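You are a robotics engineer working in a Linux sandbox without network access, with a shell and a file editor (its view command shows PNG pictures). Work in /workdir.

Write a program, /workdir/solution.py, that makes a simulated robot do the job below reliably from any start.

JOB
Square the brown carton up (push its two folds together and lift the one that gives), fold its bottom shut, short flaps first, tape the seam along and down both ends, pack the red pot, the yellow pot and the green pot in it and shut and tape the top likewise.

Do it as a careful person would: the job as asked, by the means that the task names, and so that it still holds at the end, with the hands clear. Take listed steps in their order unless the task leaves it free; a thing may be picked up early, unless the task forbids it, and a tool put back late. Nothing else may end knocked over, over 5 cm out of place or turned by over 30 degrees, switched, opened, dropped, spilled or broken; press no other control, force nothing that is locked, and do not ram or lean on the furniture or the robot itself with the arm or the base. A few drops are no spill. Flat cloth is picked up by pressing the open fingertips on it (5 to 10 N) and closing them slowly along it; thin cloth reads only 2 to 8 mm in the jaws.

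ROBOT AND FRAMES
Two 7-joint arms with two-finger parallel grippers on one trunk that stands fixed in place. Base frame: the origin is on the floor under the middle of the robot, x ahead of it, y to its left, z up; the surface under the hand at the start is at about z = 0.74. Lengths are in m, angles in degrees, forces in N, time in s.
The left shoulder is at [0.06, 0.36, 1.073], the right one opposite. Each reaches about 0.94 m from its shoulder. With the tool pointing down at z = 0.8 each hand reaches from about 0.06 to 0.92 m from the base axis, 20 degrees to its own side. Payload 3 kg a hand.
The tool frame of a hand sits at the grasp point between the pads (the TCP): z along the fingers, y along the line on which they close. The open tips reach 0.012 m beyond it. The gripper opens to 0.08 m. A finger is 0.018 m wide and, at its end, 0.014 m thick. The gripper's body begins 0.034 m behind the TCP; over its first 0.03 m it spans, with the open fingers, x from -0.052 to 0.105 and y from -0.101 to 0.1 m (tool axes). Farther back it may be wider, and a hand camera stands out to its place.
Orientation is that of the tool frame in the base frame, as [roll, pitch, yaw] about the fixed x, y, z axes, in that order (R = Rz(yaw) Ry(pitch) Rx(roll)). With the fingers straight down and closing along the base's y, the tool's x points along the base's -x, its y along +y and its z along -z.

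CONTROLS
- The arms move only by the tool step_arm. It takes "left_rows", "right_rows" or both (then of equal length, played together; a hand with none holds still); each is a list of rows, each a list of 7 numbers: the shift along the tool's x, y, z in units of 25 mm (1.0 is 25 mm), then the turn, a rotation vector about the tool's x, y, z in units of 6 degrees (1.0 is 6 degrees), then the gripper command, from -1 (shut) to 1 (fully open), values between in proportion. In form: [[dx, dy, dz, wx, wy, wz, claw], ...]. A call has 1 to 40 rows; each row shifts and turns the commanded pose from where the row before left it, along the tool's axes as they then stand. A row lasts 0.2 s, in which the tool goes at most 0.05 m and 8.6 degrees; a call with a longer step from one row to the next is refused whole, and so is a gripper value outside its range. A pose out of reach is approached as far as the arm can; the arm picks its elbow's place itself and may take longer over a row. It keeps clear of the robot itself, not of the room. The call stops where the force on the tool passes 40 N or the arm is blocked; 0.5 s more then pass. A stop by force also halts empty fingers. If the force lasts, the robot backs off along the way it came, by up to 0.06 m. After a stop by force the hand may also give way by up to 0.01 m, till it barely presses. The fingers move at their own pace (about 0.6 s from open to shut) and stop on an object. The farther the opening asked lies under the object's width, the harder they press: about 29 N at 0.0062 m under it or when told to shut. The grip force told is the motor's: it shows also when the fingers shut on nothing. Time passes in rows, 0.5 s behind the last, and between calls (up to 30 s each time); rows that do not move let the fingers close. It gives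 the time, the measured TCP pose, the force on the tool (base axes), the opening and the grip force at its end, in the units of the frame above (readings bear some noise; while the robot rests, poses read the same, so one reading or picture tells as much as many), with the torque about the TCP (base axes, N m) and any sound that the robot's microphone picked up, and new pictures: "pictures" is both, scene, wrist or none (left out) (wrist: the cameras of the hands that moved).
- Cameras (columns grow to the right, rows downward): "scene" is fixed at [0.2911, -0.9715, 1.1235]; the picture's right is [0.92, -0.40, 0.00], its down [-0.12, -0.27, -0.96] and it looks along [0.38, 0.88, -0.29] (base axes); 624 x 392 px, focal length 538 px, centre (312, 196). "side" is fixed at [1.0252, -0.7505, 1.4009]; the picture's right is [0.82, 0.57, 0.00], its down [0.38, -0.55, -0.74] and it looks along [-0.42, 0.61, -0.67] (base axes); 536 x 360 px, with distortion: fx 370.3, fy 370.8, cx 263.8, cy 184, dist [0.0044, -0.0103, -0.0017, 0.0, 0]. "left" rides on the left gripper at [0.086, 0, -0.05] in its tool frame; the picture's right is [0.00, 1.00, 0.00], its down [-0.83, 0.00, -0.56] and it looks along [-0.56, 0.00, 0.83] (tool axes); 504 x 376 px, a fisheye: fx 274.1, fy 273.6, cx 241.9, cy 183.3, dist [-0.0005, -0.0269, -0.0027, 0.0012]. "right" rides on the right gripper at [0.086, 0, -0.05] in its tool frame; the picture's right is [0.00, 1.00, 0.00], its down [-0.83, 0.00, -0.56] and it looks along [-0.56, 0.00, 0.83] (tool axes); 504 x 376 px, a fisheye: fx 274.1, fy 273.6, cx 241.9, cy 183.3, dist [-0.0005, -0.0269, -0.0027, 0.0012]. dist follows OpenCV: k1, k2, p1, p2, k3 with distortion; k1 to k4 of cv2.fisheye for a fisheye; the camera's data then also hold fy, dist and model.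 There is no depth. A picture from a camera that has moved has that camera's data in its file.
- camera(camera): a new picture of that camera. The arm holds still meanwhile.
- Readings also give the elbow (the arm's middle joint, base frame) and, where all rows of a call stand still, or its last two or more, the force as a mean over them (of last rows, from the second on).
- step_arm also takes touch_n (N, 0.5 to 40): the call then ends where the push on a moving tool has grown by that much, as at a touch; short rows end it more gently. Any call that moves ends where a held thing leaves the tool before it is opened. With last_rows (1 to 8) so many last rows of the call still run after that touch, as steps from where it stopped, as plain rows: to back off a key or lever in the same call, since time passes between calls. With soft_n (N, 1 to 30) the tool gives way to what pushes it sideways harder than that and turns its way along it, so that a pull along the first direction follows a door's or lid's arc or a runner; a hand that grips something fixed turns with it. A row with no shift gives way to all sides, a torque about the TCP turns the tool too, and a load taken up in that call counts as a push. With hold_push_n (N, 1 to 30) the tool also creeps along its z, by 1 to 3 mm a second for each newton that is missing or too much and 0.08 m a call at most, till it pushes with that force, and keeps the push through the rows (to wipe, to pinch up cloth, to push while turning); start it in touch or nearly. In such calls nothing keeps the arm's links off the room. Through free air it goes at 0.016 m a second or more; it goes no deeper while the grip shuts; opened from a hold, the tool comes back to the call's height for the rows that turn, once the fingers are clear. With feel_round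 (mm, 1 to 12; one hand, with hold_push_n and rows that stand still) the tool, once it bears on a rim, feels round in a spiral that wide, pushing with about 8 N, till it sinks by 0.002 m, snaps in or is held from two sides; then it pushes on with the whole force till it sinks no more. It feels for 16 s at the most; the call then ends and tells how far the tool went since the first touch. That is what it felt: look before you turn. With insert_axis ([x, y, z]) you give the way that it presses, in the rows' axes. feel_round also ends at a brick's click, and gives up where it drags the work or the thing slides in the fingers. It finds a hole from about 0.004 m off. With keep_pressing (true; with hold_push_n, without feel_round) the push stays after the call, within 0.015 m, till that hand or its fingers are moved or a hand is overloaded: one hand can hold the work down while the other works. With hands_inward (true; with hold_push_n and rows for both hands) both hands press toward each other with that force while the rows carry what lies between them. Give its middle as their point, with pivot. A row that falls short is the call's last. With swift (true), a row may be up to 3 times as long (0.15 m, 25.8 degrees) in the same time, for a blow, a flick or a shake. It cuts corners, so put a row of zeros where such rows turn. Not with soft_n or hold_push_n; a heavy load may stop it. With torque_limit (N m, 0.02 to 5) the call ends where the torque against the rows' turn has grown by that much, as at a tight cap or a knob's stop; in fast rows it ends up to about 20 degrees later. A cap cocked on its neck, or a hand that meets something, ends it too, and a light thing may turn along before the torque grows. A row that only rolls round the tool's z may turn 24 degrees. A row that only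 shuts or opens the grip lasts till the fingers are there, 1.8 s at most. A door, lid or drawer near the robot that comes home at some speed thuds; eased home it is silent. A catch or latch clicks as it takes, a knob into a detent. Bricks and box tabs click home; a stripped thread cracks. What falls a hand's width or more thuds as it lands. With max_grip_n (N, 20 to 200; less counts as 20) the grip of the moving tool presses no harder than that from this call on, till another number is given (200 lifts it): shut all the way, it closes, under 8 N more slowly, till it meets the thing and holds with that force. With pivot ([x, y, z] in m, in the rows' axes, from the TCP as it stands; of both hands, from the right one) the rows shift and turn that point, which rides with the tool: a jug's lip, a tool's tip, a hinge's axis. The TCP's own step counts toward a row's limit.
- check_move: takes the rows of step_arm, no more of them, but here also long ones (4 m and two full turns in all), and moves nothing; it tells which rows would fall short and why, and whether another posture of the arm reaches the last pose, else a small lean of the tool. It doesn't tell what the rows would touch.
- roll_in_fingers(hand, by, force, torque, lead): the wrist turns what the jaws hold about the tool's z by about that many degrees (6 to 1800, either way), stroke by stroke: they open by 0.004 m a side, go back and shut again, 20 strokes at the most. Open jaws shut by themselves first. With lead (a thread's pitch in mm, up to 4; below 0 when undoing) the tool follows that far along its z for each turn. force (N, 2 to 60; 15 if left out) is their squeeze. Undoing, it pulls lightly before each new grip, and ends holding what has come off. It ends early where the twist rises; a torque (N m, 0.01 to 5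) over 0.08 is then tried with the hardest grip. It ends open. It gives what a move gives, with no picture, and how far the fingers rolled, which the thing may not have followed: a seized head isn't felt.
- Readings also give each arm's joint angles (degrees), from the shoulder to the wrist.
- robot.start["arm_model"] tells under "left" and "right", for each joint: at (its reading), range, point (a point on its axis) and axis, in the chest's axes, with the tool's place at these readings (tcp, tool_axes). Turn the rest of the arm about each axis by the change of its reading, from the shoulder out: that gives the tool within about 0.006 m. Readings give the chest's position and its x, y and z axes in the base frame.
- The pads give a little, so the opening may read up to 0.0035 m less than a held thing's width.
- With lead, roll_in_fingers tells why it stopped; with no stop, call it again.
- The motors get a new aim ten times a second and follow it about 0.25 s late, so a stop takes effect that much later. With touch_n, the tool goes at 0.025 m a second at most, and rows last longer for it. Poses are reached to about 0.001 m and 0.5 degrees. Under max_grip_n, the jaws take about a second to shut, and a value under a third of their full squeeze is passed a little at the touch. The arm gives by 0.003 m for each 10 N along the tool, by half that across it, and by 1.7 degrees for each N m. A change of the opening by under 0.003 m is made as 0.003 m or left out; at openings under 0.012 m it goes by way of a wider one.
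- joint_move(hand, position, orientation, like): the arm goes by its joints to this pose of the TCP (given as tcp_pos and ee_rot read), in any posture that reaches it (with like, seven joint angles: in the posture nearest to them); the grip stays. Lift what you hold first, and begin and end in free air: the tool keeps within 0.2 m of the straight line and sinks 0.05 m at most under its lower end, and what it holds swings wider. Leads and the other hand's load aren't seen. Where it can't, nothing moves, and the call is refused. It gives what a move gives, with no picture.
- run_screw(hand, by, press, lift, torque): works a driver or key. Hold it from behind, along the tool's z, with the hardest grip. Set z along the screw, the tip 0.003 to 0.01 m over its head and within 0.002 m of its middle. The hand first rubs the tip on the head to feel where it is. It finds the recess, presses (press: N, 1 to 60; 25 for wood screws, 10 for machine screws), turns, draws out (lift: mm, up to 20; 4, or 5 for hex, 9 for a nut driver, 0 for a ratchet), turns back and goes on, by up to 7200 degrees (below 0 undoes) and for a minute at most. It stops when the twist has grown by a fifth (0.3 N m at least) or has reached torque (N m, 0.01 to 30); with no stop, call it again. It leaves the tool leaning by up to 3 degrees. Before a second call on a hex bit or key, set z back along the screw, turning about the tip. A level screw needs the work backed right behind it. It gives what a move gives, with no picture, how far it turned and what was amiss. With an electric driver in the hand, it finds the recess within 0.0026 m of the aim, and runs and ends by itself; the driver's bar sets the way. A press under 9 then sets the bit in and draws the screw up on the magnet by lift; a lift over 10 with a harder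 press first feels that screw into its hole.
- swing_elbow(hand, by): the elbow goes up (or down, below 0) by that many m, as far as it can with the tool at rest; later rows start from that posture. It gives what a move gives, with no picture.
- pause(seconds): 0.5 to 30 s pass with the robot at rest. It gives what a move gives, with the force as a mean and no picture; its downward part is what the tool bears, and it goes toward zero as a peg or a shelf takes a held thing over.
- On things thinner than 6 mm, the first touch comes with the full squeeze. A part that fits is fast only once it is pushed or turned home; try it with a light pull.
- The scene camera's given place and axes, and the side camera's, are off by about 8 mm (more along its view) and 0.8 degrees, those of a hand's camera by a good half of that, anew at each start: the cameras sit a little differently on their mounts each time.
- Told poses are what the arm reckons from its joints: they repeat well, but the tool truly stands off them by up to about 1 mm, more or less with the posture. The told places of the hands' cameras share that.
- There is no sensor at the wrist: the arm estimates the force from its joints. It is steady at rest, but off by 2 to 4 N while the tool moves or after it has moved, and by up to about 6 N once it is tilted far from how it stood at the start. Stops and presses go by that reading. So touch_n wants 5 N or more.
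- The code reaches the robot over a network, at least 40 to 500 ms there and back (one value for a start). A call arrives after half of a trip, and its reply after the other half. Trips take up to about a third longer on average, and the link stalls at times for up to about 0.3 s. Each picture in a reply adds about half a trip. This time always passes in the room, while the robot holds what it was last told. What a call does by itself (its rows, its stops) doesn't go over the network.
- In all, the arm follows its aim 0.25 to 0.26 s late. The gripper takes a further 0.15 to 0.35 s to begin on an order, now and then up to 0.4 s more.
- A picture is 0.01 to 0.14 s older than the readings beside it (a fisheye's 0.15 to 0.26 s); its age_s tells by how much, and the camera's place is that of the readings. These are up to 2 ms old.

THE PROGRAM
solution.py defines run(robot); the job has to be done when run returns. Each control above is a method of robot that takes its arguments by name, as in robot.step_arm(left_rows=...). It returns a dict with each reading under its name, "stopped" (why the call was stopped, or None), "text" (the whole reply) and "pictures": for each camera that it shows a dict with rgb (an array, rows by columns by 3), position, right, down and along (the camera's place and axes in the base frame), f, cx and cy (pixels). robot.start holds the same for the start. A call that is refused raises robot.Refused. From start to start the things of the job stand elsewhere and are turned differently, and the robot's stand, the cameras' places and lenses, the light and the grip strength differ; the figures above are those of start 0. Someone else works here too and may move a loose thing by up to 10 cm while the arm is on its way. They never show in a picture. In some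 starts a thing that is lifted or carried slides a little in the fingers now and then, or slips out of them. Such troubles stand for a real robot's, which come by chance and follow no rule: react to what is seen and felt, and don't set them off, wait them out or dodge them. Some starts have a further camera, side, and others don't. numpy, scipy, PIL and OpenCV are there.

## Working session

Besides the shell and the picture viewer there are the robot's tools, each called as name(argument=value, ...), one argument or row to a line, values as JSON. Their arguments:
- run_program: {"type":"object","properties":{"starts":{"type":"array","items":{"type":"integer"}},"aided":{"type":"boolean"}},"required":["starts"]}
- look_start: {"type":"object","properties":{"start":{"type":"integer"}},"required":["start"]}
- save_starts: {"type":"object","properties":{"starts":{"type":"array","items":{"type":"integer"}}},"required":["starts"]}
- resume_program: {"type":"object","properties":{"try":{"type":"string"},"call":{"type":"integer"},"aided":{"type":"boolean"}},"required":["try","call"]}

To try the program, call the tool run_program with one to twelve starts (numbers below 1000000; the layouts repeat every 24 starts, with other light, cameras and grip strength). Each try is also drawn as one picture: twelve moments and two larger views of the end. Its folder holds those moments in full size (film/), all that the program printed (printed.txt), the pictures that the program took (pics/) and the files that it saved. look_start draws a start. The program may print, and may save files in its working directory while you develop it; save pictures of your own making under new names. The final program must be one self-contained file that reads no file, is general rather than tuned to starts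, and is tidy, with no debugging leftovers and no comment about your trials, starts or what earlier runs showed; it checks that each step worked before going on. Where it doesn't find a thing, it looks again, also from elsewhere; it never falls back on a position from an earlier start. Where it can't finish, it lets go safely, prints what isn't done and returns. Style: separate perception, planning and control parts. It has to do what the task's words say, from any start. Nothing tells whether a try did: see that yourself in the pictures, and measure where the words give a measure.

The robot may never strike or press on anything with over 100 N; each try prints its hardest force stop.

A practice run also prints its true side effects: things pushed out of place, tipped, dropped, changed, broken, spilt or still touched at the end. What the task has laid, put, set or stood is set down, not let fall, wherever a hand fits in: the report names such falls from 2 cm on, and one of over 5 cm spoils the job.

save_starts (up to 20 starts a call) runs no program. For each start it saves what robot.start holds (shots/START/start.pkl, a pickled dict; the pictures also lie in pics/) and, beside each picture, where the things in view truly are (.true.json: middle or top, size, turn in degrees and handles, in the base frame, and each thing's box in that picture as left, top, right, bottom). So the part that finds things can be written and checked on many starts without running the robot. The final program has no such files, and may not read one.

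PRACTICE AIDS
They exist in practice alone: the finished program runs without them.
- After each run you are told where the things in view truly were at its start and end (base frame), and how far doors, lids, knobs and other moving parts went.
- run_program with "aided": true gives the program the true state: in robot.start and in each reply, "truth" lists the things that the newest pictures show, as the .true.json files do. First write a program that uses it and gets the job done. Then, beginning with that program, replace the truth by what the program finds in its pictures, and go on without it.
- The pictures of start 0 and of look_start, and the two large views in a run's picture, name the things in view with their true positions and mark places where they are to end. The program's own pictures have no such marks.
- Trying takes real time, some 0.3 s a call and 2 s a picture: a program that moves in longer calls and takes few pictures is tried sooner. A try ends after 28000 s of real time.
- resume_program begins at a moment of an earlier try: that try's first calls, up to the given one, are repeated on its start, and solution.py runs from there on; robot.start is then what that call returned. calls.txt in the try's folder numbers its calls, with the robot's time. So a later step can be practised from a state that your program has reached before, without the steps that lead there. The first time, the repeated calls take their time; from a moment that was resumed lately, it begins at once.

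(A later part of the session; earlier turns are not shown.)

```bash
cd /workdir && sed -n 1,380p src/3_planning.py
```

```text
# ======================================================================================
# Planning: the arms and what they must keep clear of
# ======================================================================================

Pose = collections.namedtuple("Pose", "point axes opening")

OPEN = 0.08
DOWN = frame(-Z, -X)

# Balls (x, y, z, radius) that stand for a hand and for what it holds, in tool axes.
HAND_BALLS = [(0, y, z, 0.022) for y in (-0.08, -0.04, 0, 0.04, 0.08) for z in (-0.056, -0.09)] + [
    (0.088, 0, -0.065, 0.024), (-0.035, 0, -0.064, 0.022), (0, 0, -0.155, 0.046)]
GUN_BALLS = [(GUN_GRIP - ahead, left, 0, radius) for ahead, left, radius in ((*ROLL, 0.056), (*ROLLER, 0.028), (-0.048, 0, 0.02))]
POT_BALLS = [(0, 0, 0.014, 0.036)]


def shifted(pose, by, opening=None):
    return Pose(pose.point + by, pose.axes, pose.opening if opening is None else opening)


def tips_at(point, axes, opening):
    """The pose that puts the middle of the fingers' ends at that point."""
    return Pose(point - 0.012 * axes[:, 2], axes, opening)


def subdivide(starts, ways, step, turn_step):
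    """Cuts the hands' ways into poses at most a step apart that belong together in time."""
    poses = {hand: [starts[hand]] for hand in ways}
    for goals in zip(*ways.values()):
        legs = {hand: (poses[hand][-1], goal, rotvec(poses[hand][-1].axes.T @ goal.axes))
                for hand, goal in zip(ways, goals)}
        count = max(math.ceil(max(np.linalg.norm(b.point - a.point) / step,
                                  np.degrees(np.linalg.norm(twist)) / turn_step, 1) - 1e-6)
                    for a, b, twist in legs.values())
        for hand, (a, b, twist) in legs.items():
            poses[hand] += [Pose(a.point + (b.point - a.point) * k / count,
                                 a.axes @ Rotation.from_rotvec(twist * k / count).as_matrix(), b.opening)
                            for k in range(1, count + 1)]
    return {hand: way[1:] for hand, way in poses.items()}


def hand_balls(points, axes, opening, load=()):
    """The hand's balls (x, y, z, radius) for a row of tool poses."""
    fingers = [(0, side * (opening / 2 + out), z, radius) for side in (1, -1)
               for out, z, radius in ((0.007, 0.002, 0.009), (0.013, -0.022, 0.013))]
    local = np.array([*HAND_BALLS, *fingers, *load])
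    centres = points[..., None, :] + local[:, :3] @ np.swapaxes(axes, -1, -2)
    return np.concatenate([centres, np.broadcast_to(local[:, 3:], centres.shape[:-1] + (1,))], axis=-1)


def gap_between(first, second):
    """The smallest gap between two sets of balls."""
    distance = np.linalg.norm(first[..., :, None, :3] - second[..., None, :, :3], axis=-1)
    return (distance - first[..., :, None, 3] - second[..., None, :, 3]).min(axis=(-1, -2))


class Obstacles:
    """Blocks and cylinders, for measuring gaps to."""

    def __init__(self, solids):
        self.shapes = []
        for solid in solids:
            corners, k = solid.corners, len(solid.corners) // 2
            side, sweep = corners[1] - corners[0], corners[k] - corners[0]
            axes = frame(sweep, side)
            middle = corners.mean(axis=0)
            local = np.abs((corners - middle) @ axes)
            radius = np.hypot(local[:, 0], local[:, 1]).max() if k > 4 else 0.0
            self.shapes.append((middle, axes, local.max(axis=0) * ((0, 0, 1) if radius else 1), radius))

    def gap(self, balls):
        gap = np.full(balls.shape[:-2], 1.0)
        for middle, axes, half, radius in self.shapes:
            out = np.maximum(np.abs((balls[..., :3] - middle) @ axes) - half, 0)
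            distance = np.hypot(np.maximum(np.hypot(out[..., 0], out[..., 1]) - radius, 0), out[..., 2])
            gap = np.minimum(gap, (distance - balls[..., 3]).min(axis=-1))
        return gap


def fixed_solids(room):
    """The walls with their door posts, and the leaflet."""
    solids = [Solid.block(vec(room.edge + 0.72, -2, 0), X, 4 * Y, 3 * Z)]
    for y, out in ((room.left, Y), (room.right, -Y)):
        solids += [Solid.block(vec(room.edge - 0.06, y, 0), X, out, 3 * Z),
                   Solid.block(vec(room.edge - 0.07, y, 0) - 0.025 * out, 0.07 * X, out, 3 * Z)]
    if room.leaflet:
        ahead, left = room.leaflet.ahead, room.leaflet.left
        slope = 0.0965 * ahead + 0.265 * Z
        solids.append(Solid.block(room.leaflet.point(-0.006, -0.21), slope, 0.42 * left,
                                  0.3 * np.cross(left, unit(slope))))
    return solids


def loose_solids(scene):
    """The solids of the loose things, by name."""
    solids = {colour: pot_solids(pot) for colour, pot in scene.pots.items()}
    if scene.carton:
        solids["carton"] = scene.carton.solids()
    if scene.gun:
        solids["gun"] = lying_gun_solids(scene.gun)
    solids["table"] = [Solid.block(vec(scene.room.edge - 0.01, -2, TABLE), X, 4 * Y, -0.2 * Z)]
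    return solids


def obstacles(scene, but=()):
    loose = [solid for name, solids in loose_solids(scene).items() if name not in but for solid in solids]
    return Obstacles(fixed_solids(scene.room) + loose)


class Arm:
    """An arm's kinematics, worked out for many postures at a time."""

    RADII = vec(0.07, 0.07, 0.065, 0.065, 0.06, 0.055, 0.035, 0.05, 0.05, 0.048)

    def __init__(self, start, hand):
        model = start["arm_model"][hand]
        chest, origin = np.array(start["chest axes"], float), np.array(start["chest position"], float)
        self.zero = np.array(model["at"], float)
        self.low, self.high = np.array(model["range"], float).T
        self.pivots = np.array(model["point"]) @ chest + origin
        self.hinges = np.array([unit(axis) for axis in model["axis"]]) @ chest
        self.tcp = np.array(model["tcp"]) @ chest + origin
        self.tool = Rotation.from_matrix((np.array(model["tool_axes"]) @ chest).T).as_matrix()
        self.backward = -np.sign(self.hinges[6] @ self.tool[:, 2])     # the arms mirror each other
        self.crosses = np.array([np.cross(np.eye(3), axis) for axis in self.hinges])

    def chain(self, postures):
        """The tool's place and axes, and each joint's pivot and axis."""
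        angles = np.radians(postures - self.zero)[..., None, None]
        turns = np.eye(3) + np.sin(angles) * self.crosses + (1 - np.cos(angles)) * (self.crosses @ self.crosses)
        axes, shift, pivots, hinges = np.eye(3), np.zeros(postures.shape[:-1] + (3,)), [], []
        for i in range(7):
            pivots.append(axes @ self.pivots[i] + shift)
            axes = axes @ turns[..., i, :, :]
            hinges.append(axes @ self.hinges[i])
            shift = pivots[-1] - axes @ self.pivots[i]
        return axes @ self.tcp + shift, axes @ self.tool, np.stack(pivots, axis=-2), np.stack(hinges, axis=-2)

    def solve(self, postures, pose, rounds):
        """Moves the postures to the pose with the least joint motion, as the robot does.

        Gives them with what they miss the pose by and how freely they move there.
        """
        for k in range(rounds + 1):
            point, axes, pivots, hinges = self.chain(postures)
            miss = np.c_[pose.point - point, 0.3 * rotvec(pose.axes @ np.swapaxes(axes, 1, 2))]
            rates = np.concatenate([np.cross(hinges, point[:, None] - pivots), 0.3 * hinges], axis=2)
            square = np.swapaxes(rates, 1, 2) @ rates
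            if k == rounds:
                return postures, np.linalg.norm(miss, axis=1), np.sqrt(np.abs(np.linalg.eigvalsh(square)[:, 0]))
            change = (rates @ np.linalg.solve(square + 1e-4 * np.eye(6), miss[..., None]))[..., 0]
            change *= np.minimum(1, 0.4 / (np.abs(change).max(axis=1, keepdims=True) + 1e-9))
            postures = np.clip(postures + np.degrees(change), self.low, self.high)

    def postures(self, pose, near):
        """A spread of postures that reach the pose, with the elbow up and the shoulder forward."""
        seeds = np.random.default_rng(0).uniform((-50, -10, -70, 60, -150, 10, -190), (50, 50, 70, 150, 150, 130, 100), (150, 7))
        found, miss, _ = self.solve(np.vstack([near, seeds]), pose, 30)
        kept = []
        for posture in found[(miss < 5e-4) & (np.abs(found[:, 0]) < 115) & (np.abs(found[:, 2]) < 125)]:
            if all(np.abs(posture - other).max() > 7 for other in kept):
                kept.append(posture)
        return np.array(kept).reshape(-1, 7)

    def balls(self, postures):
        """Balls (x, y, z, radius) that stand for the links, without the hand."""
        _, _, pivots, hinges = self.chain(postures)
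        shoulder, upper, elbow, wrist, flange = (pivots[..., i, :] for i in (1, 2, 3, 4, 6))
        bend, fork = hinges[..., 3, :], -hinges[..., 5, :]
        back, rear = self.backward * hinges[..., 4, :], self.backward * hinges[..., 6, :]
        centres = np.stack([(shoulder + upper) / 2, upper, elbow + 0.05 * bend, elbow - 0.05 * bend,
                            wrist + 0.3 * back, wrist + 0.21 * back, wrist + 0.11 * back + 0.075 * fork,
                            wrist + 0.07 * fork, wrist, flange + 0.125 * rear], axis=-2)
        return np.concatenate([centres, np.broadcast_to(self.RADII[:, None], centres.shape[:-1] + (1,))], axis=-1)

    def all_balls(self, postures, load=()):
        return np.concatenate([self.balls(postures), hand_balls(*self.chain(postures)[:2], OPEN, load)], axis=-2)


class Planner:
    """Finds postures in which tool paths can be followed, and joint routes to them."""

    GAP = 0.04          # gaps, joint margins and mobilities from which on all is well
    MARGIN = 20.0
    MOBILITY = 0.06

    def __init__(self, start):
        self.arms = {hand: Arm(start, hand) for hand in HANDS}

    def hand_gap(self, path, around, load=()):
        return min(around.gap(hand_balls(pose.point, pose.axes, pose.opening, load)) for pose in path)

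    def tracks(self, hand, path, now, around):
        """Each way to follow the path: its postures, and a score that is above 0 if it works."""
        arm = self.arms[hand]
        postures = arm.postures(path[0], now)
        if not len(postures):
            return np.zeros((0, len(path), 7)), np.zeros(0)
        track, score = [], np.ones(len(postures))
        for pose in path:
            postures, miss, mobility = arm.solve(postures, pose, 3)
            margin = np.minimum(postures - arm.low, arm.high - postures).min(axis=1)
            score = np.min([score, (margin - 2) / self.MARGIN, mobility / self.MOBILITY - 0.1, 1.2 - miss / 0.001], axis=0)
            track.append(postures)
        track = np.stack(track, axis=1)
        return track, np.minimum(score, around.gap(arm.balls(track)).min(axis=1) / self.GAP)

    def postures(self, ways, now, scene, touched=(), load=(), apart_till=None):
        """The best postures to begin these ways in: (score, {hand: track of postures}).

        With `apart_till` the other arm stays where it is for only that many poses of the path.
        """
        starts = {hand: way[0] for hand, way in ways.items()}
        paths = subdivide(starts, ways, 0.04, 12)
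        links = obstacles(scene, but=[name for name in touched if name in POTS or name == "gun"])
        untouched = obstacles(scene, but=[*touched, "table"])
        limit = min(self.hand_gap(path, untouched, load) for path in paths.values()) / (self.GAP / 4)
        choices = {}
        for hand in HANDS:
            if hand not in ways:
                choices[hand] = [(1.0, 0.0, now[hand][None], self.arms[hand].all_balls(now[hand][None]))]
                continue
            tracks, scores = self.tracks(hand, paths[hand], now[hand], links)
            costs = 0.001 * np.linalg.norm(tracks[:, 0] - now[hand], axis=1)
            choices[hand] = [(scores[i], costs[i], tracks[i], self.arms[hand].all_balls(tracks[i, :apart_till], load))
                             for i in np.argsort(costs - scores)[:10]]
        best, best_worth = (-np.inf, {}), -np.inf
        for left, right in itertools.product(*choices.values()):
            arms_only = len(Arm.RADII)
            between = min(gap_between(left[3][:, :arms_only], right[3]).min(), gap_between(left[3], right[3][:, :arms_only]).min())
            score = min(left[0], right[0], between / self.GAP)
            worth = score + 0.2 * (left[0] + right[0]) - left[1] - right[1]
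            if worth > best_worth:
                tracks = {hand: choice[2] for hand, choice in zip(HANDS, (left, right)) if hand in ways}
                best, best_worth = (min(score, limit), tracks), worth
        return best

    def choose(self, makers, colour, now, scene, least=0.0):
        """Of these makers of a manoeuvre on a pot, the first that is easy, else the best, or None."""
        best, around = None, obstacles(scene, but=[colour, "table"])
        for make in makers:
            ways = joined(make(scene.pots[colour]))
            if all(self.hand_gap(way, around) > 0.003 for way in ways.values()):
                score, _ = self.postures(ways, now, scene, [colour])
                if score > least:
                    best, least = make, score
                if score > 0.4:
                    break
        return best

    def route(self, hand, now, goal, scene, load=()):
        """Postures that lead from the present one to the goal through free air, or None."""
        arm, around = self.arms[hand], obstacles(scene)
        other = next(self.arms[h].all_balls(now[h]) for h in HANDS if h != hand)

        def gaps(postures):
            balls = arm.all_balls(postures, load)
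            return np.minimum(around.gap(balls), gap_between(balls, other))

        def free(first, last):
            share = np.linspace(0, 1, 21)[:, None]
            postures = first[:, None] + (last - first)[:, None] * share
            points = arm.chain(postures)[0]
            line = points[:, :1] + (points[:, -1:] - points[:, :1]) * share
            near_line = np.linalg.norm(points - line, axis=2).max(axis=1) < 0.17
            stays_up = points[..., 2].min(axis=1) > np.minimum(points[:, 0, 2], points[:, -1, 2]) - 0.04
            return near_line & stays_up & (gaps(postures).min(axis=1) > wanted)

        start = now[hand]
        wanted = min(0.035, gaps(start) - 0.004, gaps(goal) - 0.004)
        if gap_between(arm.all_balls(goal, load), other) < 0:
            return None
        if free(start[None], goal[None])[0]:
            return [goal]
        random = np.random.default_rng(0)
        for count, spread in ((1, 12), (1, 25), (2, 15), (2, 28), (3, 15), (3, 28)):
            stops = np.linspace(start, goal, count + 2) + np.zeros((300, 1, 1))
            stops[:, 1:-1] += random.normal(0, spread, (300, 1, 7)) + random.normal(0, spread / 3, (300, count, 7))
            stops[:, 1:-1] = np.clip(stops[:, 1:-1], arm.low + 8, arm.high - 8)
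            for k in range(count + 1):
                stops = stops[free(stops[:, k], stops[:, k + 1])] if len(stops) else stops
            if len(stops):
                return list(stops[np.linalg.norm(np.diff(stops, axis=1), axis=2).sum(axis=1).argmin(), 1:])
        return None


# ======================================================================================
# Planning: places
# ======================================================================================

SEAM_YAW = -21.0        # gives each arm one end and one side of the box


def gun_side(scene):
    """The y of the gun's leftmost point."""
    return max(solid.corners[:, 1].max() for solid in lying_gun_solids(scene.gun))


def before_leaflet(room, right, left):
    """The least x of the leaflet's foot between these two y."""
    if room.leaflet is None:
        return room.edge + 0.7
    sides = np.clip([right, left], room.leaflet.y - 0.21, room.leaflet.y + 0.21) - room.leaflet.y
    return room.leaflet.x - (math.tan(math.radians(room.leaflet.yaw)) * sides).max()


def work_place(scene):
    """Where the box is to stand: in good reach of both arms, and clear of wall, gun and leaflet."""
    room = scene.room
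    y = max(min(-0.06, room.left - 0.44), gun_side(scene) + 0.31)
    return Box(max(min(0.62, before_leaflet(room, y - 0.15, y) - 0.22), room.edge + 0.09), y, SEAM_YAW)


def opening_place(scene, place):
    """Where the flat carton is to lie, with room for the right hand between its fold and the gun."""
    gun = Obstacles(lying_gun_solids(scene.gun))
    for y in place.y - 0.06 + np.arange(0, 0.2, 0.01):
        x = min(0.63, before_leaflet(scene.room, y - 0.26, y + 0.22) - 0.165)
        flat = Tube(max(x, scene.room.edge + 0.09), y, -90.0)
        balls = np.vstack([hand_balls(*pose) for pose in joined(square_up(flat))["right"]])
        if gun.gap(balls) > 0.02 and y - 0.26 > gun_side(scene) + 0.03:
            break
    return flat


class WorkSpace:
    """The room that the hands and the carton will need, which the pots have to leave."""

    def __init__(self, flat, place):
        tube, shut = replace(flat, skew=75), replace(place, long_flaps=(90, 90))
        wrist = [(0, 0, -0.215, 0.056)]
        balls = []
        for manoeuvre in (square_up(flat), stand_up(tube, place), turn_over(shut)):
            ways = joined(manoeuvre)
            for path in subdivide({hand: way[0] for hand, way in ways.items()}, ways, 0.03, 15).values():
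                balls += [hand_balls(*pose, wrist) for pose in path]
        self.balls = np.vstack(balls)
        self.cartons = Obstacles(flat.solids() + replace(flat, skew=140).solids())
        self.place = place

    def allows(self, pot, margin=0.0):
        if (pot.point() - self.place.point()) @ self.place.left < 0.235 + margin:
            return False
        body = Solid.cylinder(pot.point(), POT_RADIUS + margin, POT_HEIGHT, sides=8)
        return (Obstacles([body]).gap(self.balls) > 0.008
                and self.cartons.gap(np.r_[pot.point(z=TABLE + 0.02), POT_RADIUS + margin][None]) > 0.025)


def parkings(scene, space):
    """The pots that are in the way, each with a free spot to take it to; the best pairs first."""
    def spaced(spot, others):
        return all(apart(spot.point(), other.point()) > 0.087 for other in others)

    room, pots = scene.room, scene.pots
    settled = [colour for colour, pot in pots.items() if space.allows(pot) and pot.y < room.left - 0.075
               and all(apart(pot.point(), other.point()) > 0.075 for other in pots.values() if other is not pot)]
    if len(settled) == len(pots):
        return
    grid = [Thing(x, y) for x in np.arange(max(room.edge + 0.045, 0.47), 0.89, 0.015)
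            for y in np.arange(room.left - 0.085, space.place.y + 0.12, -0.015)[::-1]]
    grid = [spot for spot in grid if space.allows(spot, margin=0.004)]
    for count, from_wall in itertools.product(range(len(settled), -1, -1), (0.17, 0.14, 0.11, 0.08)):
        for staying in itertools.combinations(settled, count):
            spots = []
            for spot in grid:
                if spot.y < room.left - from_wall and spaced(spot, spots + [pots[colour] for colour in staying]):
                    spots.append(spot)
            if len(spots) >= len(pots) - count:
                pairs = [(colour, spot) for colour in pots if colour not in staying for spot in spots[:len(pots) - count + 1]
                         if spaced(spot, [pot for name, pot in pots.items() if name != colour])
                         and apart(spot.point(), pots[colour].point()) > 0.01]
                yield from sorted(pairs, key=lambda pair: apart(pair[1].point(), pots[pair[0]].point()))
    raise Failure("there is no free place to put the pots aside")


def spots_by_box(scene, colour):
    """Free spots at the box's left for that pot, the handiest first."""
    room, box = scene.room, scene.carton
```

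```bash
cd /workdir && sed -n 380,730p src/3_planning.py
```

```text
    room, box = scene.room, scene.carton
    spots = [box.point(ahead, left) for ahead in np.arange(-0.2, 0.21, 0.05) for left in (0.25, 0.29, 0.33)]
    return [Thing(*spot[:2]) for spot in sorted(spots, key=lambda spot: apart(spot, box.point(-0.03, 0.27)))
            if spot[0] > room.edge + 0.045 and spot[1] < room.left - 0.085
            and all(apart(spot, pot.point()) > 0.087 for name, pot in scene.pots.items() if name != colour)]


# ======================================================================================
# Planning: tool paths. A manoeuvre is {phase: {hand: [poses]}}, in the order of its phases.
# ======================================================================================

def joined(manoeuvre, phases=None):
    """Each hand's poses over the phases; a hand that rests in one keeps its pose."""
    phases = [manoeuvre[name] for name in phases or manoeuvre]
    ways = {hand: [] for hand in HANDS if any(hand in phase for phase in phases)}
    for phase in phases:
        length = len(next(iter(phase.values())))
        for hand, way in ways.items():
            way += phase.get(hand) or (way[-1:] or next(p[hand] for p in phases if hand in p)[:1]) * length
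    return ways


def mirrored(pose_of, steps, left=1):
    """The same steps for both hands, each on its own side (1 or -1)."""
    return {hand: [pose_of(side, *step) for step in steps] for hand, side in zip(HANDS, (left, -left))}


def camera_pose(target, azimuth, tilt, distance, opening=OPEN):
    """The tool pose that looks at the target from that side, `tilt` off the vertical."""
    back = heading(azimuth) * sind(tilt) + Z * cosd(tilt)
    axes = leaning(heading(azimuth), tilt - 30)
    return Pose(target + distance * back - axes @ vec(0.086, 0, -0.05), axes, opening)


def overview(forward=0.0):
    """Poses from which the two hand cameras see the whole table."""
    return {"left": [Pose(vec(0.42 + forward, 0.14, 1.16), DOWN, OPEN)],
            "right": [Pose(vec(0.42 + forward, -0.38, 1.16), DOWN, OPEN)]}


def views_of(target, azimuth, tilt, distance):
    """Camera poses for that view, then for ones less and less like it."""
    for aside, steeper in itertools.product((0, 15, -15, 30, -30, 50, -50), (0, 10)):
        yield camera_pose(target, azimuth + aside, tilt - steeper, distance)


def end_views(box):
    """For each hand, poses from which it sees an end of the box."""
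    return {hand: views_of(box.point(side * LENGTH / 2, z=box.rim - 0.03), box.yaw + azimuth, 50, 0.3)
            for hand, side, azimuth in (("left", -1, 150), ("right", 1, -45))}


def stand_off(place):
    """Where the hands wait, with the work place in view of both."""
    middle = place.point(z=TABLE + 0.1)
    return {"left": [camera_pose(middle, 125, 36, 0.44)], "right": [camera_pose(middle, -125, 36, 0.44)]}


def drag(flat, goal):
    """Flat fingertips on the carton's middle slide it over the table."""
    def press(tube, height):
        return tips_at(tube.point(0.09, z=TABLE + 0.0119 + height), leaning(-tube.left, 0), OPEN)

    phases = {"over": [press(flat, 0.11)], "near": [press(flat, 0.01)], "press": [press(flat, -0.002)],
              "slide": [press(goal, -0.002)], "off": [press(goal, 0.11)]}
    return {name: {"right": way} for name, way in phases.items()}


def square_up(flat):
    """The folds are pushed together and the right one lifted; then it is bent well past square."""
    way = flat.ahead
    fold, hinge = flat.point(-LENGTH / 2, z=TABLE + CARD), flat.point(LENGTH / 2, z=TABLE + CARD)

    def brace(lean, push, up=0.0):
        axes = leaning(-way, lean)
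        tip = fold + (push - 0.0058 * sind(lean)) * way + (0.018 * sind(lean) - 0.0015 + up) * Z
        return tips_at(tip + 0.009 * axes[:, 0], axes, 0.05)

    def lift(angle, push, up=0.0):
        edge = hinge + WIDTH * (way * cosd(angle) + Z * max(0, sind(angle) - 0.035))
        return tips_at(edge + (0.009 - push) * way + (up - 0.0015) * Z, leaning(way, 0), 0.05)

    def straddle(angle, push, down=0.0):
        axes = frame(-Z * cosd(15) - way * sind(15), -flat.left)
        ridge = hinge + WIDTH * (way * cosd(angle) + Z * sind(angle)) + CARD * Z
        depth = OPEN * sind(15)
        out = CARD * sind(angle) - depth * math.tan(math.radians(min(15, 90 - angle)))
        return tips_at(ridge - (depth + down) * Z + (out - push) * way + OPEN / 2 * axes[:, 1], axes, OPEN)

    first = [(2, 0), (2, 0.015), (6, 0.015), (12, 0.014), (20, 0.008), (30, 0.005), (45, 0.004), (55, 0.003)]
    second = [(17, 0, 0.002, -0.004), (30, 0, 0.003, -0.002), (40, 5, 0.003, 0), (50, 12, 0.003, 0),
              (60, 20, 0.003, 0.001), (70, 20, 0.002, 0.003), (82, 20, 0.002, 0.006)]
    return {
        "over": {"left": [brace(0, -0.012, 0.1)], "right": [lift(2, -0.012, 0.1)]},
        "beside": {"left": [brace(0, -0.012, 0.02), brace(0, -0.012)],
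                   "right": [lift(2, -0.012, 0.02), lift(2, -0.012)]},
        "lift": {"left": [brace(0, push) for _, push in first], "right": [lift(*step) for step in first]},
        "ease": {"right": [lift(45, 0), lift(30, 0), lift(15, 0), lift(15, -0.02), lift(15, -0.02, 0.05)]},
        "straddle": {"right": [straddle(17, -0.015, -0.04), straddle(17, -0.015, -0.004)]},
        "raise": {"left": [brace(lean, push) for _, lean, push, _ in second],
                  "right": [straddle(angle, push, down) for angle, _, push, down in second]},
        "release": {"left": [brace(20, -0.01, 0.002), brace(20, -0.03, 0.02)]},
        "aside": {"left": [brace(0, -0.06, 0.06), brace(0, -0.06, 0.1), brace(0, -0.14, 0.22)]},
        "bend": {"right": [straddle(angle, 0.001, 0.005) for angle in range(90, 141, 10)]},
        "back": {"right": [straddle(angle, 0, 0.002) for angle in range(130, 69, -10)] + [straddle(60, -0.02, -0.04)]},
        "off": {"right": [straddle(60, -0.02, -0.12)]},
    }


def stand_up(tube, place):
    """The upper bottom flap is pinched, and the tube swung on end and set at the work place."""
    forward, reach = tube.left, HEIGHT + 2 * FLAP - 0.018
    pinch = tube.point(WIDTH * cosd(tube.skew), 0.018 - HEIGHT / 2 - FLAP, TABLE + 1.5 * CARD + WIDTH * sind(tube.skew))
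    level = frame(forward, tube.ahead)
    end = place.point(-WIDTH / 2 * cosd(tube.skew), -WIDTH / 2, TABLE + reach - 0.001)
    swing = [Pose(at_height(pinch + (end - pinch) * (1 - cosd(tilt)), TABLE + 0.022 + reach * sind(tilt) + WIDTH * cosd(tilt)),
                  frame(forward * cosd(tilt) - Z * sind(tilt), tube.ahead), 0) for tilt in range(0, 91, 10)]
    upright = leaning(-place.ahead, 0)
    return {
        "over": {"right": [Pose(pinch - 0.08 * forward + 0.12 * Z, frame(forward - 0.6 * Z, tube.ahead), 0.05)]},
        "reach": {"right": [Pose(pinch - 0.06 * forward, level, 0.05), Pose(pinch, level, 0.05)]},
        "swing": {"right": swing + [Pose(end + 0.02 * Z, upright, 0)]},
        "set": {"right": [Pose(end, upright, 0)]},
        "off": {"right": [Pose(end + 0.02 * Z, upright, 0.03), Pose(end + 0.1 * Z, upright, 0.03)]},
    }


def fold_short_flaps(box):
    """One finger of each hand bends a short flap down into the box, so that it stays level."""
    def push(side, inward, height, opening):
        tip = box.point(side * (LENGTH / 2 + 0.0155 - inward + opening / 2), z=box.rim - SHORT_DROP + height + 0.0019)
        return tips_at(tip, leaning(-side * box.left, 12), opening)

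    phases = {
        "over": [(-0.018, 0.13, 0.02)],
        "beside": [(-0.018, 0.05, 0.02)],
        "fold": [(0, 0.05, 0.03), (0.01, 0.048, 0.045), (0.02, 0.044, 0.06), (0.03, 0.035, OPEN),
                 (0.034, 0.02, OPEN), (0.034, 0.002, OPEN)],
        "bend": [(0.034, -0.037, OPEN), (0.026, -0.037, OPEN)],
        "off": [(0.034, -0.035, OPEN), (0.034, 0.03, OPEN), (0.02, 0.13, OPEN)],
    }
    return {name: mirrored(push, steps, left=-1) for name, steps in phases.items()}


def flap_axes(box, side, angle):
    """A long flap's hinge, the way to its free edge and its outer normal."""
    out = side * box.left
    return (box.point(z=box.rim) + (WIDTH + CARD) / 2 * out,
            Z * cosd(angle) - out * sind(angle), out * cosd(angle) + Z * sind(angle))


def fold_long_flaps(box):
    """Both hands crease the long flaps down onto the short ones."""
    def push(side, angle, lean=35, along=0.055, off=0.0, up=0.0):
        hinge, way, normal = flap_axes(box, side, angle)
        axes = leaning(side * box.left, lean)
        if angle < 0:
            tip = hinge + FLAP * way + CARD / 2 * normal + (0.0095 + off) * side * box.left - 0.023 * Z
        else:
            tip = hinge + along * way + (0.002 + off) * normal + 0.009 * axes[:, 0] * np.clip(8 * axes[:, 0] @ normal, -1, 1)
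        return tips_at(tip + up * Z, axes, 0.05)

    first = min(*box.long_flaps, -1)
    phases = {
        "over": [(first, 0, 0.055, 0.015, 0.08)],
        "beside": [(first, 0, 0.055, 0.015)],
        "fold": [(angle, 0) for angle in np.linspace(first, -1, 5)] + [
            (0, 0), (10, 5), (20, 20), (30,), (45,), (60,), (75, 35, 0.05), (90, 35, 0.05)],
        "off": [(75, 35, 0.05), (60,), (45,), (30,), (15,), (15, 35, 0.11, 0.02)],
    }
    return {name: mirrored(push, steps) for name, steps in phases.items()}


def spread_long_flaps(box):
    """Both hands bend the long flaps outward, so that a hand fits between them."""
    def push(side, angle, along=0.055, off=0.0):
        hinge, way, normal = flap_axes(box, side, -angle)
        axes = leaning(side * box.left, 10)
        tip = hinge + along * way - (CARD / 2 + off) * normal - 0.009 * axes[:, 0] * np.clip(8 * axes[:, 0] @ normal, -1, 1)
        return tips_at(tip, axes, 0.05)

    phases = {
        "over": [(20, 0.17)],
        "inside": [(0, 0.11, 0.015), (0, 0.055, 0.015)],
        "bend": [(angle,) for angle in range(0, 106, 15)],
        "off": [(90,), (75,), (60,), (45,), (30,), (30, 0.2)],
    }
    return {name: mirrored(push, steps) for name, steps in phases.items()}


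def turn_over(box):
    """The box is clamped between the fingertips; the right hand turns it about the left one."""
    def pivot(z, squeeze):
        axes = frame(-box.left * cosd(8) - Z * sind(8), Z)
        return tips_at(box.point(0, WIDTH / 2 + CARD + 0.00125 - squeeze, z - 0.009), axes, 0)

    def crank(z, squeeze, angle):
        side, tilt = turn(box.left, angle) @ -Z, 8 * cosd(angle)
        axes = frame(box.left * cosd(tilt) + side * sind(tilt), side)
        return tips_at(box.point(0, squeeze - WIDTH / 2 - CARD - 0.009 * abs(sind(tilt)), z), axes, OPEN)

    grasp = box.rim - 0.062
    high, low = grasp + 0.06, TABLE + 0.0635
    phases = {
        "over": [(grasp + 0.12, -0.05, 0)],
        "beside": [(grasp, -0.02, 0)],
        "clamp": [(grasp, 0.008, 0)],
        "lift": [(high, 0.008, 0)],
        "turn": [(high, 0.008, angle) for angle in range(15, 181, 15)],
        "set": [(low, 0.008, 180)],
        "off": [(low, -0.02, 180), (low + 0.16, -0.05, 180)],
    }
    return {name: {"left": [pivot(*step[:2]) for step in steps], "right": [crank(*step) for step in steps]}
            for name, steps in phases.items()}


def handle_gun(gun):
    """The right hand comes down on the gun's handle; "set" is the same with the gun in it."""
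    grip = Pose(gun.point(GUN_GRIP, z=GUN_MIDDLE), leaning(-gun.ahead, 0), 0.06)
    phases = {"over": [shifted(grip, 0.12 * Z)], "grip": [shifted(grip, 0.04 * Z), grip],
              "lift": [shifted(grip, 0.2 * Z, 0)], "lower": [shifted(grip, 0.015 * Z, 0)],
              "set": [shifted(grip, 0 * Z, 0)], "off": [shifted(grip, 0.12 * Z)]}
    return {name: {"right": way} for name, way in phases.items()}


ROLLER_IN_HAND = vec(GUN_GRIP - ROLLER[0], -0.034, 0)


def roller_at(box, along, up, tilt):
    """The pose with the gun's roller there, from the middle of the lid; tilt 0 hangs it upright."""
    ahead = -Z * cosd(tilt) - box.ahead * sind(tilt)
    axes = frame(box.left, -ahead)
    return Pose(box.point(along, z=box.rim + CARD / 2 + up) - axes @ ROLLER_IN_HAND, axes, 0)


def hold_flaps(box):
    """The left fingers press both long flaps down at the near end."""
    def press(up, aside=0.0):
        return Pose(box.point(-0.08, aside, box.rim + up), leaning(-box.ahead, 0), 0.07)
    return {"over": {"left": [press(0.12)]}, "near": {"left": [press(0.06)]}, "press": {"left": [press(0.004)]},
            "off": {"left": [press(0.044), press(0.124, 0.15)]}}


def hold_box(box):
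    """The left fingers press on the lid beside the seam."""
    def press(up, aside=0.0):
        return tips_at(box.point(0.02, 0.058 + aside, box.rim + 0.0067 + up), leaning(box.left, 35), OPEN)
    return {"over": {"left": [press(0.1, 0.08)]}, "near": {"left": [press(0.015)]}, "press": {"left": [press(-0.01)]},
            "off": {"left": [press(0.09, 0.1)]}}


def lay_tape(box, far=0.0, top=0.0, near=0.0):
    """The gun rolls up the far end, along the seam and down the near end, where it cuts.

    `far`, `top` and `near` tell how much farther out than expected the roller met each face.
    It rounds the near edge widely, since the tape's pull may have drawn the box that way.
    """
    touch, tail = LENGTH / 2 + 0.0155, -0.05

    def at_far(out, up, tilt=0):
        return roller_at(box, touch + far + out, up + top, tilt)

    def at_near(out, up, tilt=-60):
        return roller_at(box, -touch - out, up + top, tilt)

    def cut(tilt):
        return at_near(near + max(0, 0.023 * cosd(tilt) + 0.014 * sind(tilt) - 0.012) - 0.005, tail, tilt)

    phases = {
        "over": [shifted(at_far(0.025, 0.04), -0.06 * box.left)],
        "ready": [at_far(0.02, 0.01), at_far(0.015, tail)],
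        "far": [at_far(-0.009, tail)],
        "rise": [at_far(-0.009, -0.002), at_far(-0.011, 0.008), at_far(-0.016, 0.017), at_far(-0.0275, 0.017, -5)],
        "top": [at_far(-0.0305, 0.006, -10)],
        "begin": [roller_at(box, 0.05, 0.006 + top, -10)],
        "seam": [roller_at(box, -0.05, 0.006 + top, -10), at_near(-0.0225, 0.006, -15)],
        "round": [at_near(-0.0215, 0.016, -20), at_near(0, 0.017), at_near(0.014, 0.008), at_near(0.014, -0.017)],
        "near": [at_near(near - 0.005, -0.017)],
        "down": [at_near(near - 0.005, tail)],
        "cut": [cut(-45), cut(-35)],
        "off": [at_near(near + 0.035, tail, -35), at_near(near + 0.035, 0.07, -25)],
    }
    return {name: {"right": way} for name, way in phases.items()}


def take_pot(pot, axes, grip_height, lift, hand):
    """A pot is gripped from above and lifted."""
    grip = Pose(pot.point(z=TABLE + grip_height), axes, 0.074)
    phases = {"over": [shifted(grip, 0.085 * Z)], "grip": [shifted(grip, 0.04 * Z), grip],
              "lift": [shifted(grip, lift * Z, 0)]}
    return {name: {hand: way} for name, way in phases.items()}


def put_pot(foot, axes, grip_height, lift, hand):
    """The pot in the hand is set with its foot there, coming from `lift` above the table."""
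    rest = Pose(foot + grip_height * Z, axes, 0)
    high = TABLE + lift - foot[2]
    phases = {"carry": [shifted(rest, high * Z)], "lower": [shifted(rest, 0.01 * Z)], "set": [rest],
              "off": [shifted(rest, 0.002 * Z, 0.068), shifted(rest, max(high, 0.085) * Z, 0.068)]}
    return {name: {hand: way} for name, way in phases.items()}


GRIP_YAWS = (180, 210, 150, 240, 120, 270, 90, 300, 60, 330, 30, 0)


def parking_moves(scene, colour, spot):
    """Ways to take a pot to the spot, the plainest first. It is kept low where the way is free."""
    line = np.linspace(scene.pots[colour].point(z=TABLE + 0.035), spot.point(z=TABLE + 0.035), 20)
    others = Obstacles([solid for name, other in scene.pots.items() if name != colour for solid in pot_solids(other)])
    lift = 0.017 if others.gap(np.c_[line, np.full(20, POT_RADIUS)]) > 0.03 else 0.047

    def move(hand, lean, yaw, more, pot):
        return {**take_pot(pot, leaning(heading(yaw), lean), 0.027, lift, hand),
                **put_pot(spot.point(), leaning(heading(yaw + more), lean), 0.027, lift, hand)}

    for (hand, lean), yaw, more in itertools.product(
            [("left", 0), ("left", -20), ("right", 0), ("right", -20), ("left", -38), ("right", -38)], GRIP_YAWS, (0, 45, -45)):
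        yield functools.partial(move, hand, lean, yaw, more)


# The pots stand in a zigzag across the middle of the box, out of the short flaps' swing. The hand
# nearly fills the box, so it leans to get there: (along, left, side of the camera, lean away from it).
PACKING = [(-0.0205, 0.046, 1, 31), (-0.0205, -0.046, -1, 31), (0.0205, 0.0, -1, 15)]
PACKING_GRIP, PACKING_LIFT, PACKING_TILT = 0.035, 0.185, 13


def fetching_moves(box, number):
    """Ways to take a pot with the lean that it needs in the box, the plainest first."""
    _, _, side, lean = PACKING[number]
    for turned in (0, -30, 30, -60, 60, -90, 90, -120, 120, -150, 150, 180):
        axes = leaning(heading(box.yaw + 90 * side + turned), -lean)
        yield functools.partial(take_pot, axes=axes, grip_height=PACKING_GRIP, lift=PACKING_LIFT, hand="left")


def packing_move(box, number):
    """The pot goes in upright between the short flaps, and tilts its foot out to its place."""
    along, left, side, lean = PACKING[number]

    def held(height, share, opening=0.0):
        tilt = turn(box.left, -math.copysign(PACKING_TILT * share, along))
        foot = box.point(along * share, left * (0.75 + 0.25 * share), TABLE + height + POT_RADIUS * sind(PACKING_TILT))
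        return Pose(foot + PACKING_GRIP * tilt[:, 2], tilt @ leaning(side * box.left, -lean), opening)

    phases = {"carry": [held(PACKING_LIFT, 0)], "lower": [held(0.09, 0), held(0.052, 1), held(0.016, 1)],
              "set": [held(0.0045, 1)],
              "off": [held(height, share, 0.076) for height, share in ((0.0045, 1), (0.052, 1), (0.09, 0), (PACKING_LIFT, 0))]}
    return {name: {"left": way} for name, way in phases.items()}
```

```bash
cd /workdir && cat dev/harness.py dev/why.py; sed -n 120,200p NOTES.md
```

```text
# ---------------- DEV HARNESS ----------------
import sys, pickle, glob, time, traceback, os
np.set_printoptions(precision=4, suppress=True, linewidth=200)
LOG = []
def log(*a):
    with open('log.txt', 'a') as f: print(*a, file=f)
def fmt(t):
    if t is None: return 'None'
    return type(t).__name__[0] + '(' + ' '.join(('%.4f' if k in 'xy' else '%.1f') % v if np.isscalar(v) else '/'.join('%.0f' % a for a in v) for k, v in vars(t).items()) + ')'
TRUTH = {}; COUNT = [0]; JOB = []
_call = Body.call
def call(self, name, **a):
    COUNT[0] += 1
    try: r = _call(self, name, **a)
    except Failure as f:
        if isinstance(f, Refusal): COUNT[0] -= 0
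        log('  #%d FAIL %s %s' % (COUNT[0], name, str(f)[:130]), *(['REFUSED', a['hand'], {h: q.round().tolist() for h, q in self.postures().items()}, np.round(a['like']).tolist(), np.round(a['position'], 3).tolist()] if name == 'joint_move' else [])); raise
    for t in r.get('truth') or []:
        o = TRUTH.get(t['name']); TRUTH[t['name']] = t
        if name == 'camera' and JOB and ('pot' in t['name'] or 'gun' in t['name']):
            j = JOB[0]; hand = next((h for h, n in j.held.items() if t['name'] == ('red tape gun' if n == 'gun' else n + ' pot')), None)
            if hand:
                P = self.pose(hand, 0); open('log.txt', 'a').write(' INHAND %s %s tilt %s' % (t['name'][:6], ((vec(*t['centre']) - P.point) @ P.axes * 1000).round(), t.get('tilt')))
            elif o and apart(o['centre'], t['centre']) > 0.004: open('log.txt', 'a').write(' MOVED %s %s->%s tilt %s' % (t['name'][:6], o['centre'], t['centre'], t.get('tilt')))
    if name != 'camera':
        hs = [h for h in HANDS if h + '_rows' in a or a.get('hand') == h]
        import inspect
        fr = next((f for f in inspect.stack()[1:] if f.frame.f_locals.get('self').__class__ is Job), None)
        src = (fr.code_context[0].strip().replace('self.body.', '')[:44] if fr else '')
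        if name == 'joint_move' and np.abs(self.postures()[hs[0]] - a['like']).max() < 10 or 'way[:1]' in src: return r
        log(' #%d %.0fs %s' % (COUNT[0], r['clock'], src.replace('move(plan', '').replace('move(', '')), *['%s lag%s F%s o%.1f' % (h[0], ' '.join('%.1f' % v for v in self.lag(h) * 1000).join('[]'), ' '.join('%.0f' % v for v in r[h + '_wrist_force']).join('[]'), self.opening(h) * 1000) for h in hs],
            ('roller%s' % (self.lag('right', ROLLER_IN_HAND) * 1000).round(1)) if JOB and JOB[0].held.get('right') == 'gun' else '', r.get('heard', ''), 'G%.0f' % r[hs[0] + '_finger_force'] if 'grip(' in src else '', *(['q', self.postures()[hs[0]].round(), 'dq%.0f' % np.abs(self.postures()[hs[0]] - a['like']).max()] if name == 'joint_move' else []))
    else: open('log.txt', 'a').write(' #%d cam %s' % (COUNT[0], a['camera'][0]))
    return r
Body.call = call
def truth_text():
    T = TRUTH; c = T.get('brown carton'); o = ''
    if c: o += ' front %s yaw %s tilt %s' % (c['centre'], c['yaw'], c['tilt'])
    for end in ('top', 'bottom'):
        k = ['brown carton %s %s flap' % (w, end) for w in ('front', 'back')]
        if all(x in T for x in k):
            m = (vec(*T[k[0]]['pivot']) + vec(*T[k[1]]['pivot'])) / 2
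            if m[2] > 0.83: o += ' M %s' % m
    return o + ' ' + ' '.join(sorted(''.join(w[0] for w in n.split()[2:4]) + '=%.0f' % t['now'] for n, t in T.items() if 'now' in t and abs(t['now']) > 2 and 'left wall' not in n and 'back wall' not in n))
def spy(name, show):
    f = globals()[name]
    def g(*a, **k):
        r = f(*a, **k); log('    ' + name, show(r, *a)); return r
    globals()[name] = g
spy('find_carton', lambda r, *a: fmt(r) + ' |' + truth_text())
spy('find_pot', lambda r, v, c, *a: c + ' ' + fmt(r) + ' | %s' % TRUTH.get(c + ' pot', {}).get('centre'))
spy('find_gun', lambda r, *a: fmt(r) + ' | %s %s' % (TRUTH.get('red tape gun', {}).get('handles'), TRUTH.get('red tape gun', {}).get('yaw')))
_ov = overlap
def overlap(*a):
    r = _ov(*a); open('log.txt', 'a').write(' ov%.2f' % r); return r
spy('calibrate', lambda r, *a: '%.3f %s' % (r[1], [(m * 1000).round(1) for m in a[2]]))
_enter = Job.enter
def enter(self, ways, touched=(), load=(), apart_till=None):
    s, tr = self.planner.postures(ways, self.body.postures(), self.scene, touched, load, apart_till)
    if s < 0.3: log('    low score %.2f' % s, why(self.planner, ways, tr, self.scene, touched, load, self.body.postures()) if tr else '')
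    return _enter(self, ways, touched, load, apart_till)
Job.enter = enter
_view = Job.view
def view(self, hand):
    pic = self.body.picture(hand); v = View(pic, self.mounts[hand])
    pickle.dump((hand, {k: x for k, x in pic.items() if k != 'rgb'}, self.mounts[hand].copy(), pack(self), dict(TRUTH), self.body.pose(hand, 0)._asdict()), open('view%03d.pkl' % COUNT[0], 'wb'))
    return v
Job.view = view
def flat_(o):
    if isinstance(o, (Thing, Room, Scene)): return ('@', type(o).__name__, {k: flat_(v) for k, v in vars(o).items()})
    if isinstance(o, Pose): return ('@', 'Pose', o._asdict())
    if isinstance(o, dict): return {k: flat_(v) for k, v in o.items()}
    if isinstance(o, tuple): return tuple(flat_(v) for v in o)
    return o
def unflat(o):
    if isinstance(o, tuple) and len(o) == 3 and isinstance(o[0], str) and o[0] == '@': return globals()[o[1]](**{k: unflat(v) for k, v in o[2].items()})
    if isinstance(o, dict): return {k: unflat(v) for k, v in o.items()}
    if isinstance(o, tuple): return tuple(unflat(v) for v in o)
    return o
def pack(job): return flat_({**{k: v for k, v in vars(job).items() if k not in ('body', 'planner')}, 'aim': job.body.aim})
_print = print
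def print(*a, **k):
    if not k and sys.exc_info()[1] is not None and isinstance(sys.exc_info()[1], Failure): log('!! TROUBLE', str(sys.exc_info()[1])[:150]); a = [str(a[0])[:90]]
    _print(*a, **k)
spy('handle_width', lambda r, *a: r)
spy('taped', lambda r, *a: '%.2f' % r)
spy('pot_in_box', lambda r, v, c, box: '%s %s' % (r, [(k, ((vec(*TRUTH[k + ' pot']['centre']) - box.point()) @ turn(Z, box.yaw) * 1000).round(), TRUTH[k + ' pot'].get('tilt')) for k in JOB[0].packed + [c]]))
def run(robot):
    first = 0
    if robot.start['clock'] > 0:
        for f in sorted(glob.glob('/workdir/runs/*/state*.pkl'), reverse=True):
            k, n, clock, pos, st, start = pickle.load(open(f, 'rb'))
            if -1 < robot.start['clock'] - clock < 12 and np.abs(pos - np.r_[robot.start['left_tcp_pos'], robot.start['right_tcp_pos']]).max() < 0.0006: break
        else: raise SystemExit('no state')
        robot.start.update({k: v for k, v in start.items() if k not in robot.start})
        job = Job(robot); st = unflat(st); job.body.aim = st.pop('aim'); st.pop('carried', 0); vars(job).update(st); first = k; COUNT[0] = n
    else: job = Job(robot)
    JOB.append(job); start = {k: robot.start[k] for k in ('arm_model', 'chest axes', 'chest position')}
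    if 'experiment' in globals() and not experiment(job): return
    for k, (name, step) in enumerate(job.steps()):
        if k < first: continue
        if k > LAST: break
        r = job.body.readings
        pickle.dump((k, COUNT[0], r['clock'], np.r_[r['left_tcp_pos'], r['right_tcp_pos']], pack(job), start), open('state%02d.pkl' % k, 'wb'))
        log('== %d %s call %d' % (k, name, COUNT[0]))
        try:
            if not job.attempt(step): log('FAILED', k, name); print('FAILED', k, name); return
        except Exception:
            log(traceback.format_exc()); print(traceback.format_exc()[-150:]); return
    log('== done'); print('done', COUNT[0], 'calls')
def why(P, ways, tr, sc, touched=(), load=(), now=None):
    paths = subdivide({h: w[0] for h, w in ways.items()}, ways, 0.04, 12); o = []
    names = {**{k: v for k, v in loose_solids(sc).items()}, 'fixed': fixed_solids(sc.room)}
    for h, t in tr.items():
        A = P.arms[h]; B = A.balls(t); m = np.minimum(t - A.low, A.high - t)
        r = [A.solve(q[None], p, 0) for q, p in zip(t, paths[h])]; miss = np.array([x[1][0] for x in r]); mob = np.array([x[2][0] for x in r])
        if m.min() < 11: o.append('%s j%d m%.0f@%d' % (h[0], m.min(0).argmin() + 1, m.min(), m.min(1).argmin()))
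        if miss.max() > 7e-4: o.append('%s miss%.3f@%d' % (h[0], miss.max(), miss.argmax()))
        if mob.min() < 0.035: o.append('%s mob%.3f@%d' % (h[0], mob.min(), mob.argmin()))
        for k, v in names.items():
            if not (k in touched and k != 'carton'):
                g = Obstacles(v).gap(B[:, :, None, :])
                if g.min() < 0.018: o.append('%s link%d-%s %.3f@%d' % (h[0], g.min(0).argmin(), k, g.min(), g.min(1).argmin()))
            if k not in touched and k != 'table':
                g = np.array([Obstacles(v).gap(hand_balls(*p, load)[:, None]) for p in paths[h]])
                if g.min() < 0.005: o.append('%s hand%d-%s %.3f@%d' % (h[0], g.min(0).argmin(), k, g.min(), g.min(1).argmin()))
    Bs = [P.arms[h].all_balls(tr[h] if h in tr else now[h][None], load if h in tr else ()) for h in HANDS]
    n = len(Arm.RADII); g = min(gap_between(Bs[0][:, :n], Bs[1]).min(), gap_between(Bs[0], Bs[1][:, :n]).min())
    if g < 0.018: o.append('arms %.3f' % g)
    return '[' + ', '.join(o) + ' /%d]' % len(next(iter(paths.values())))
```

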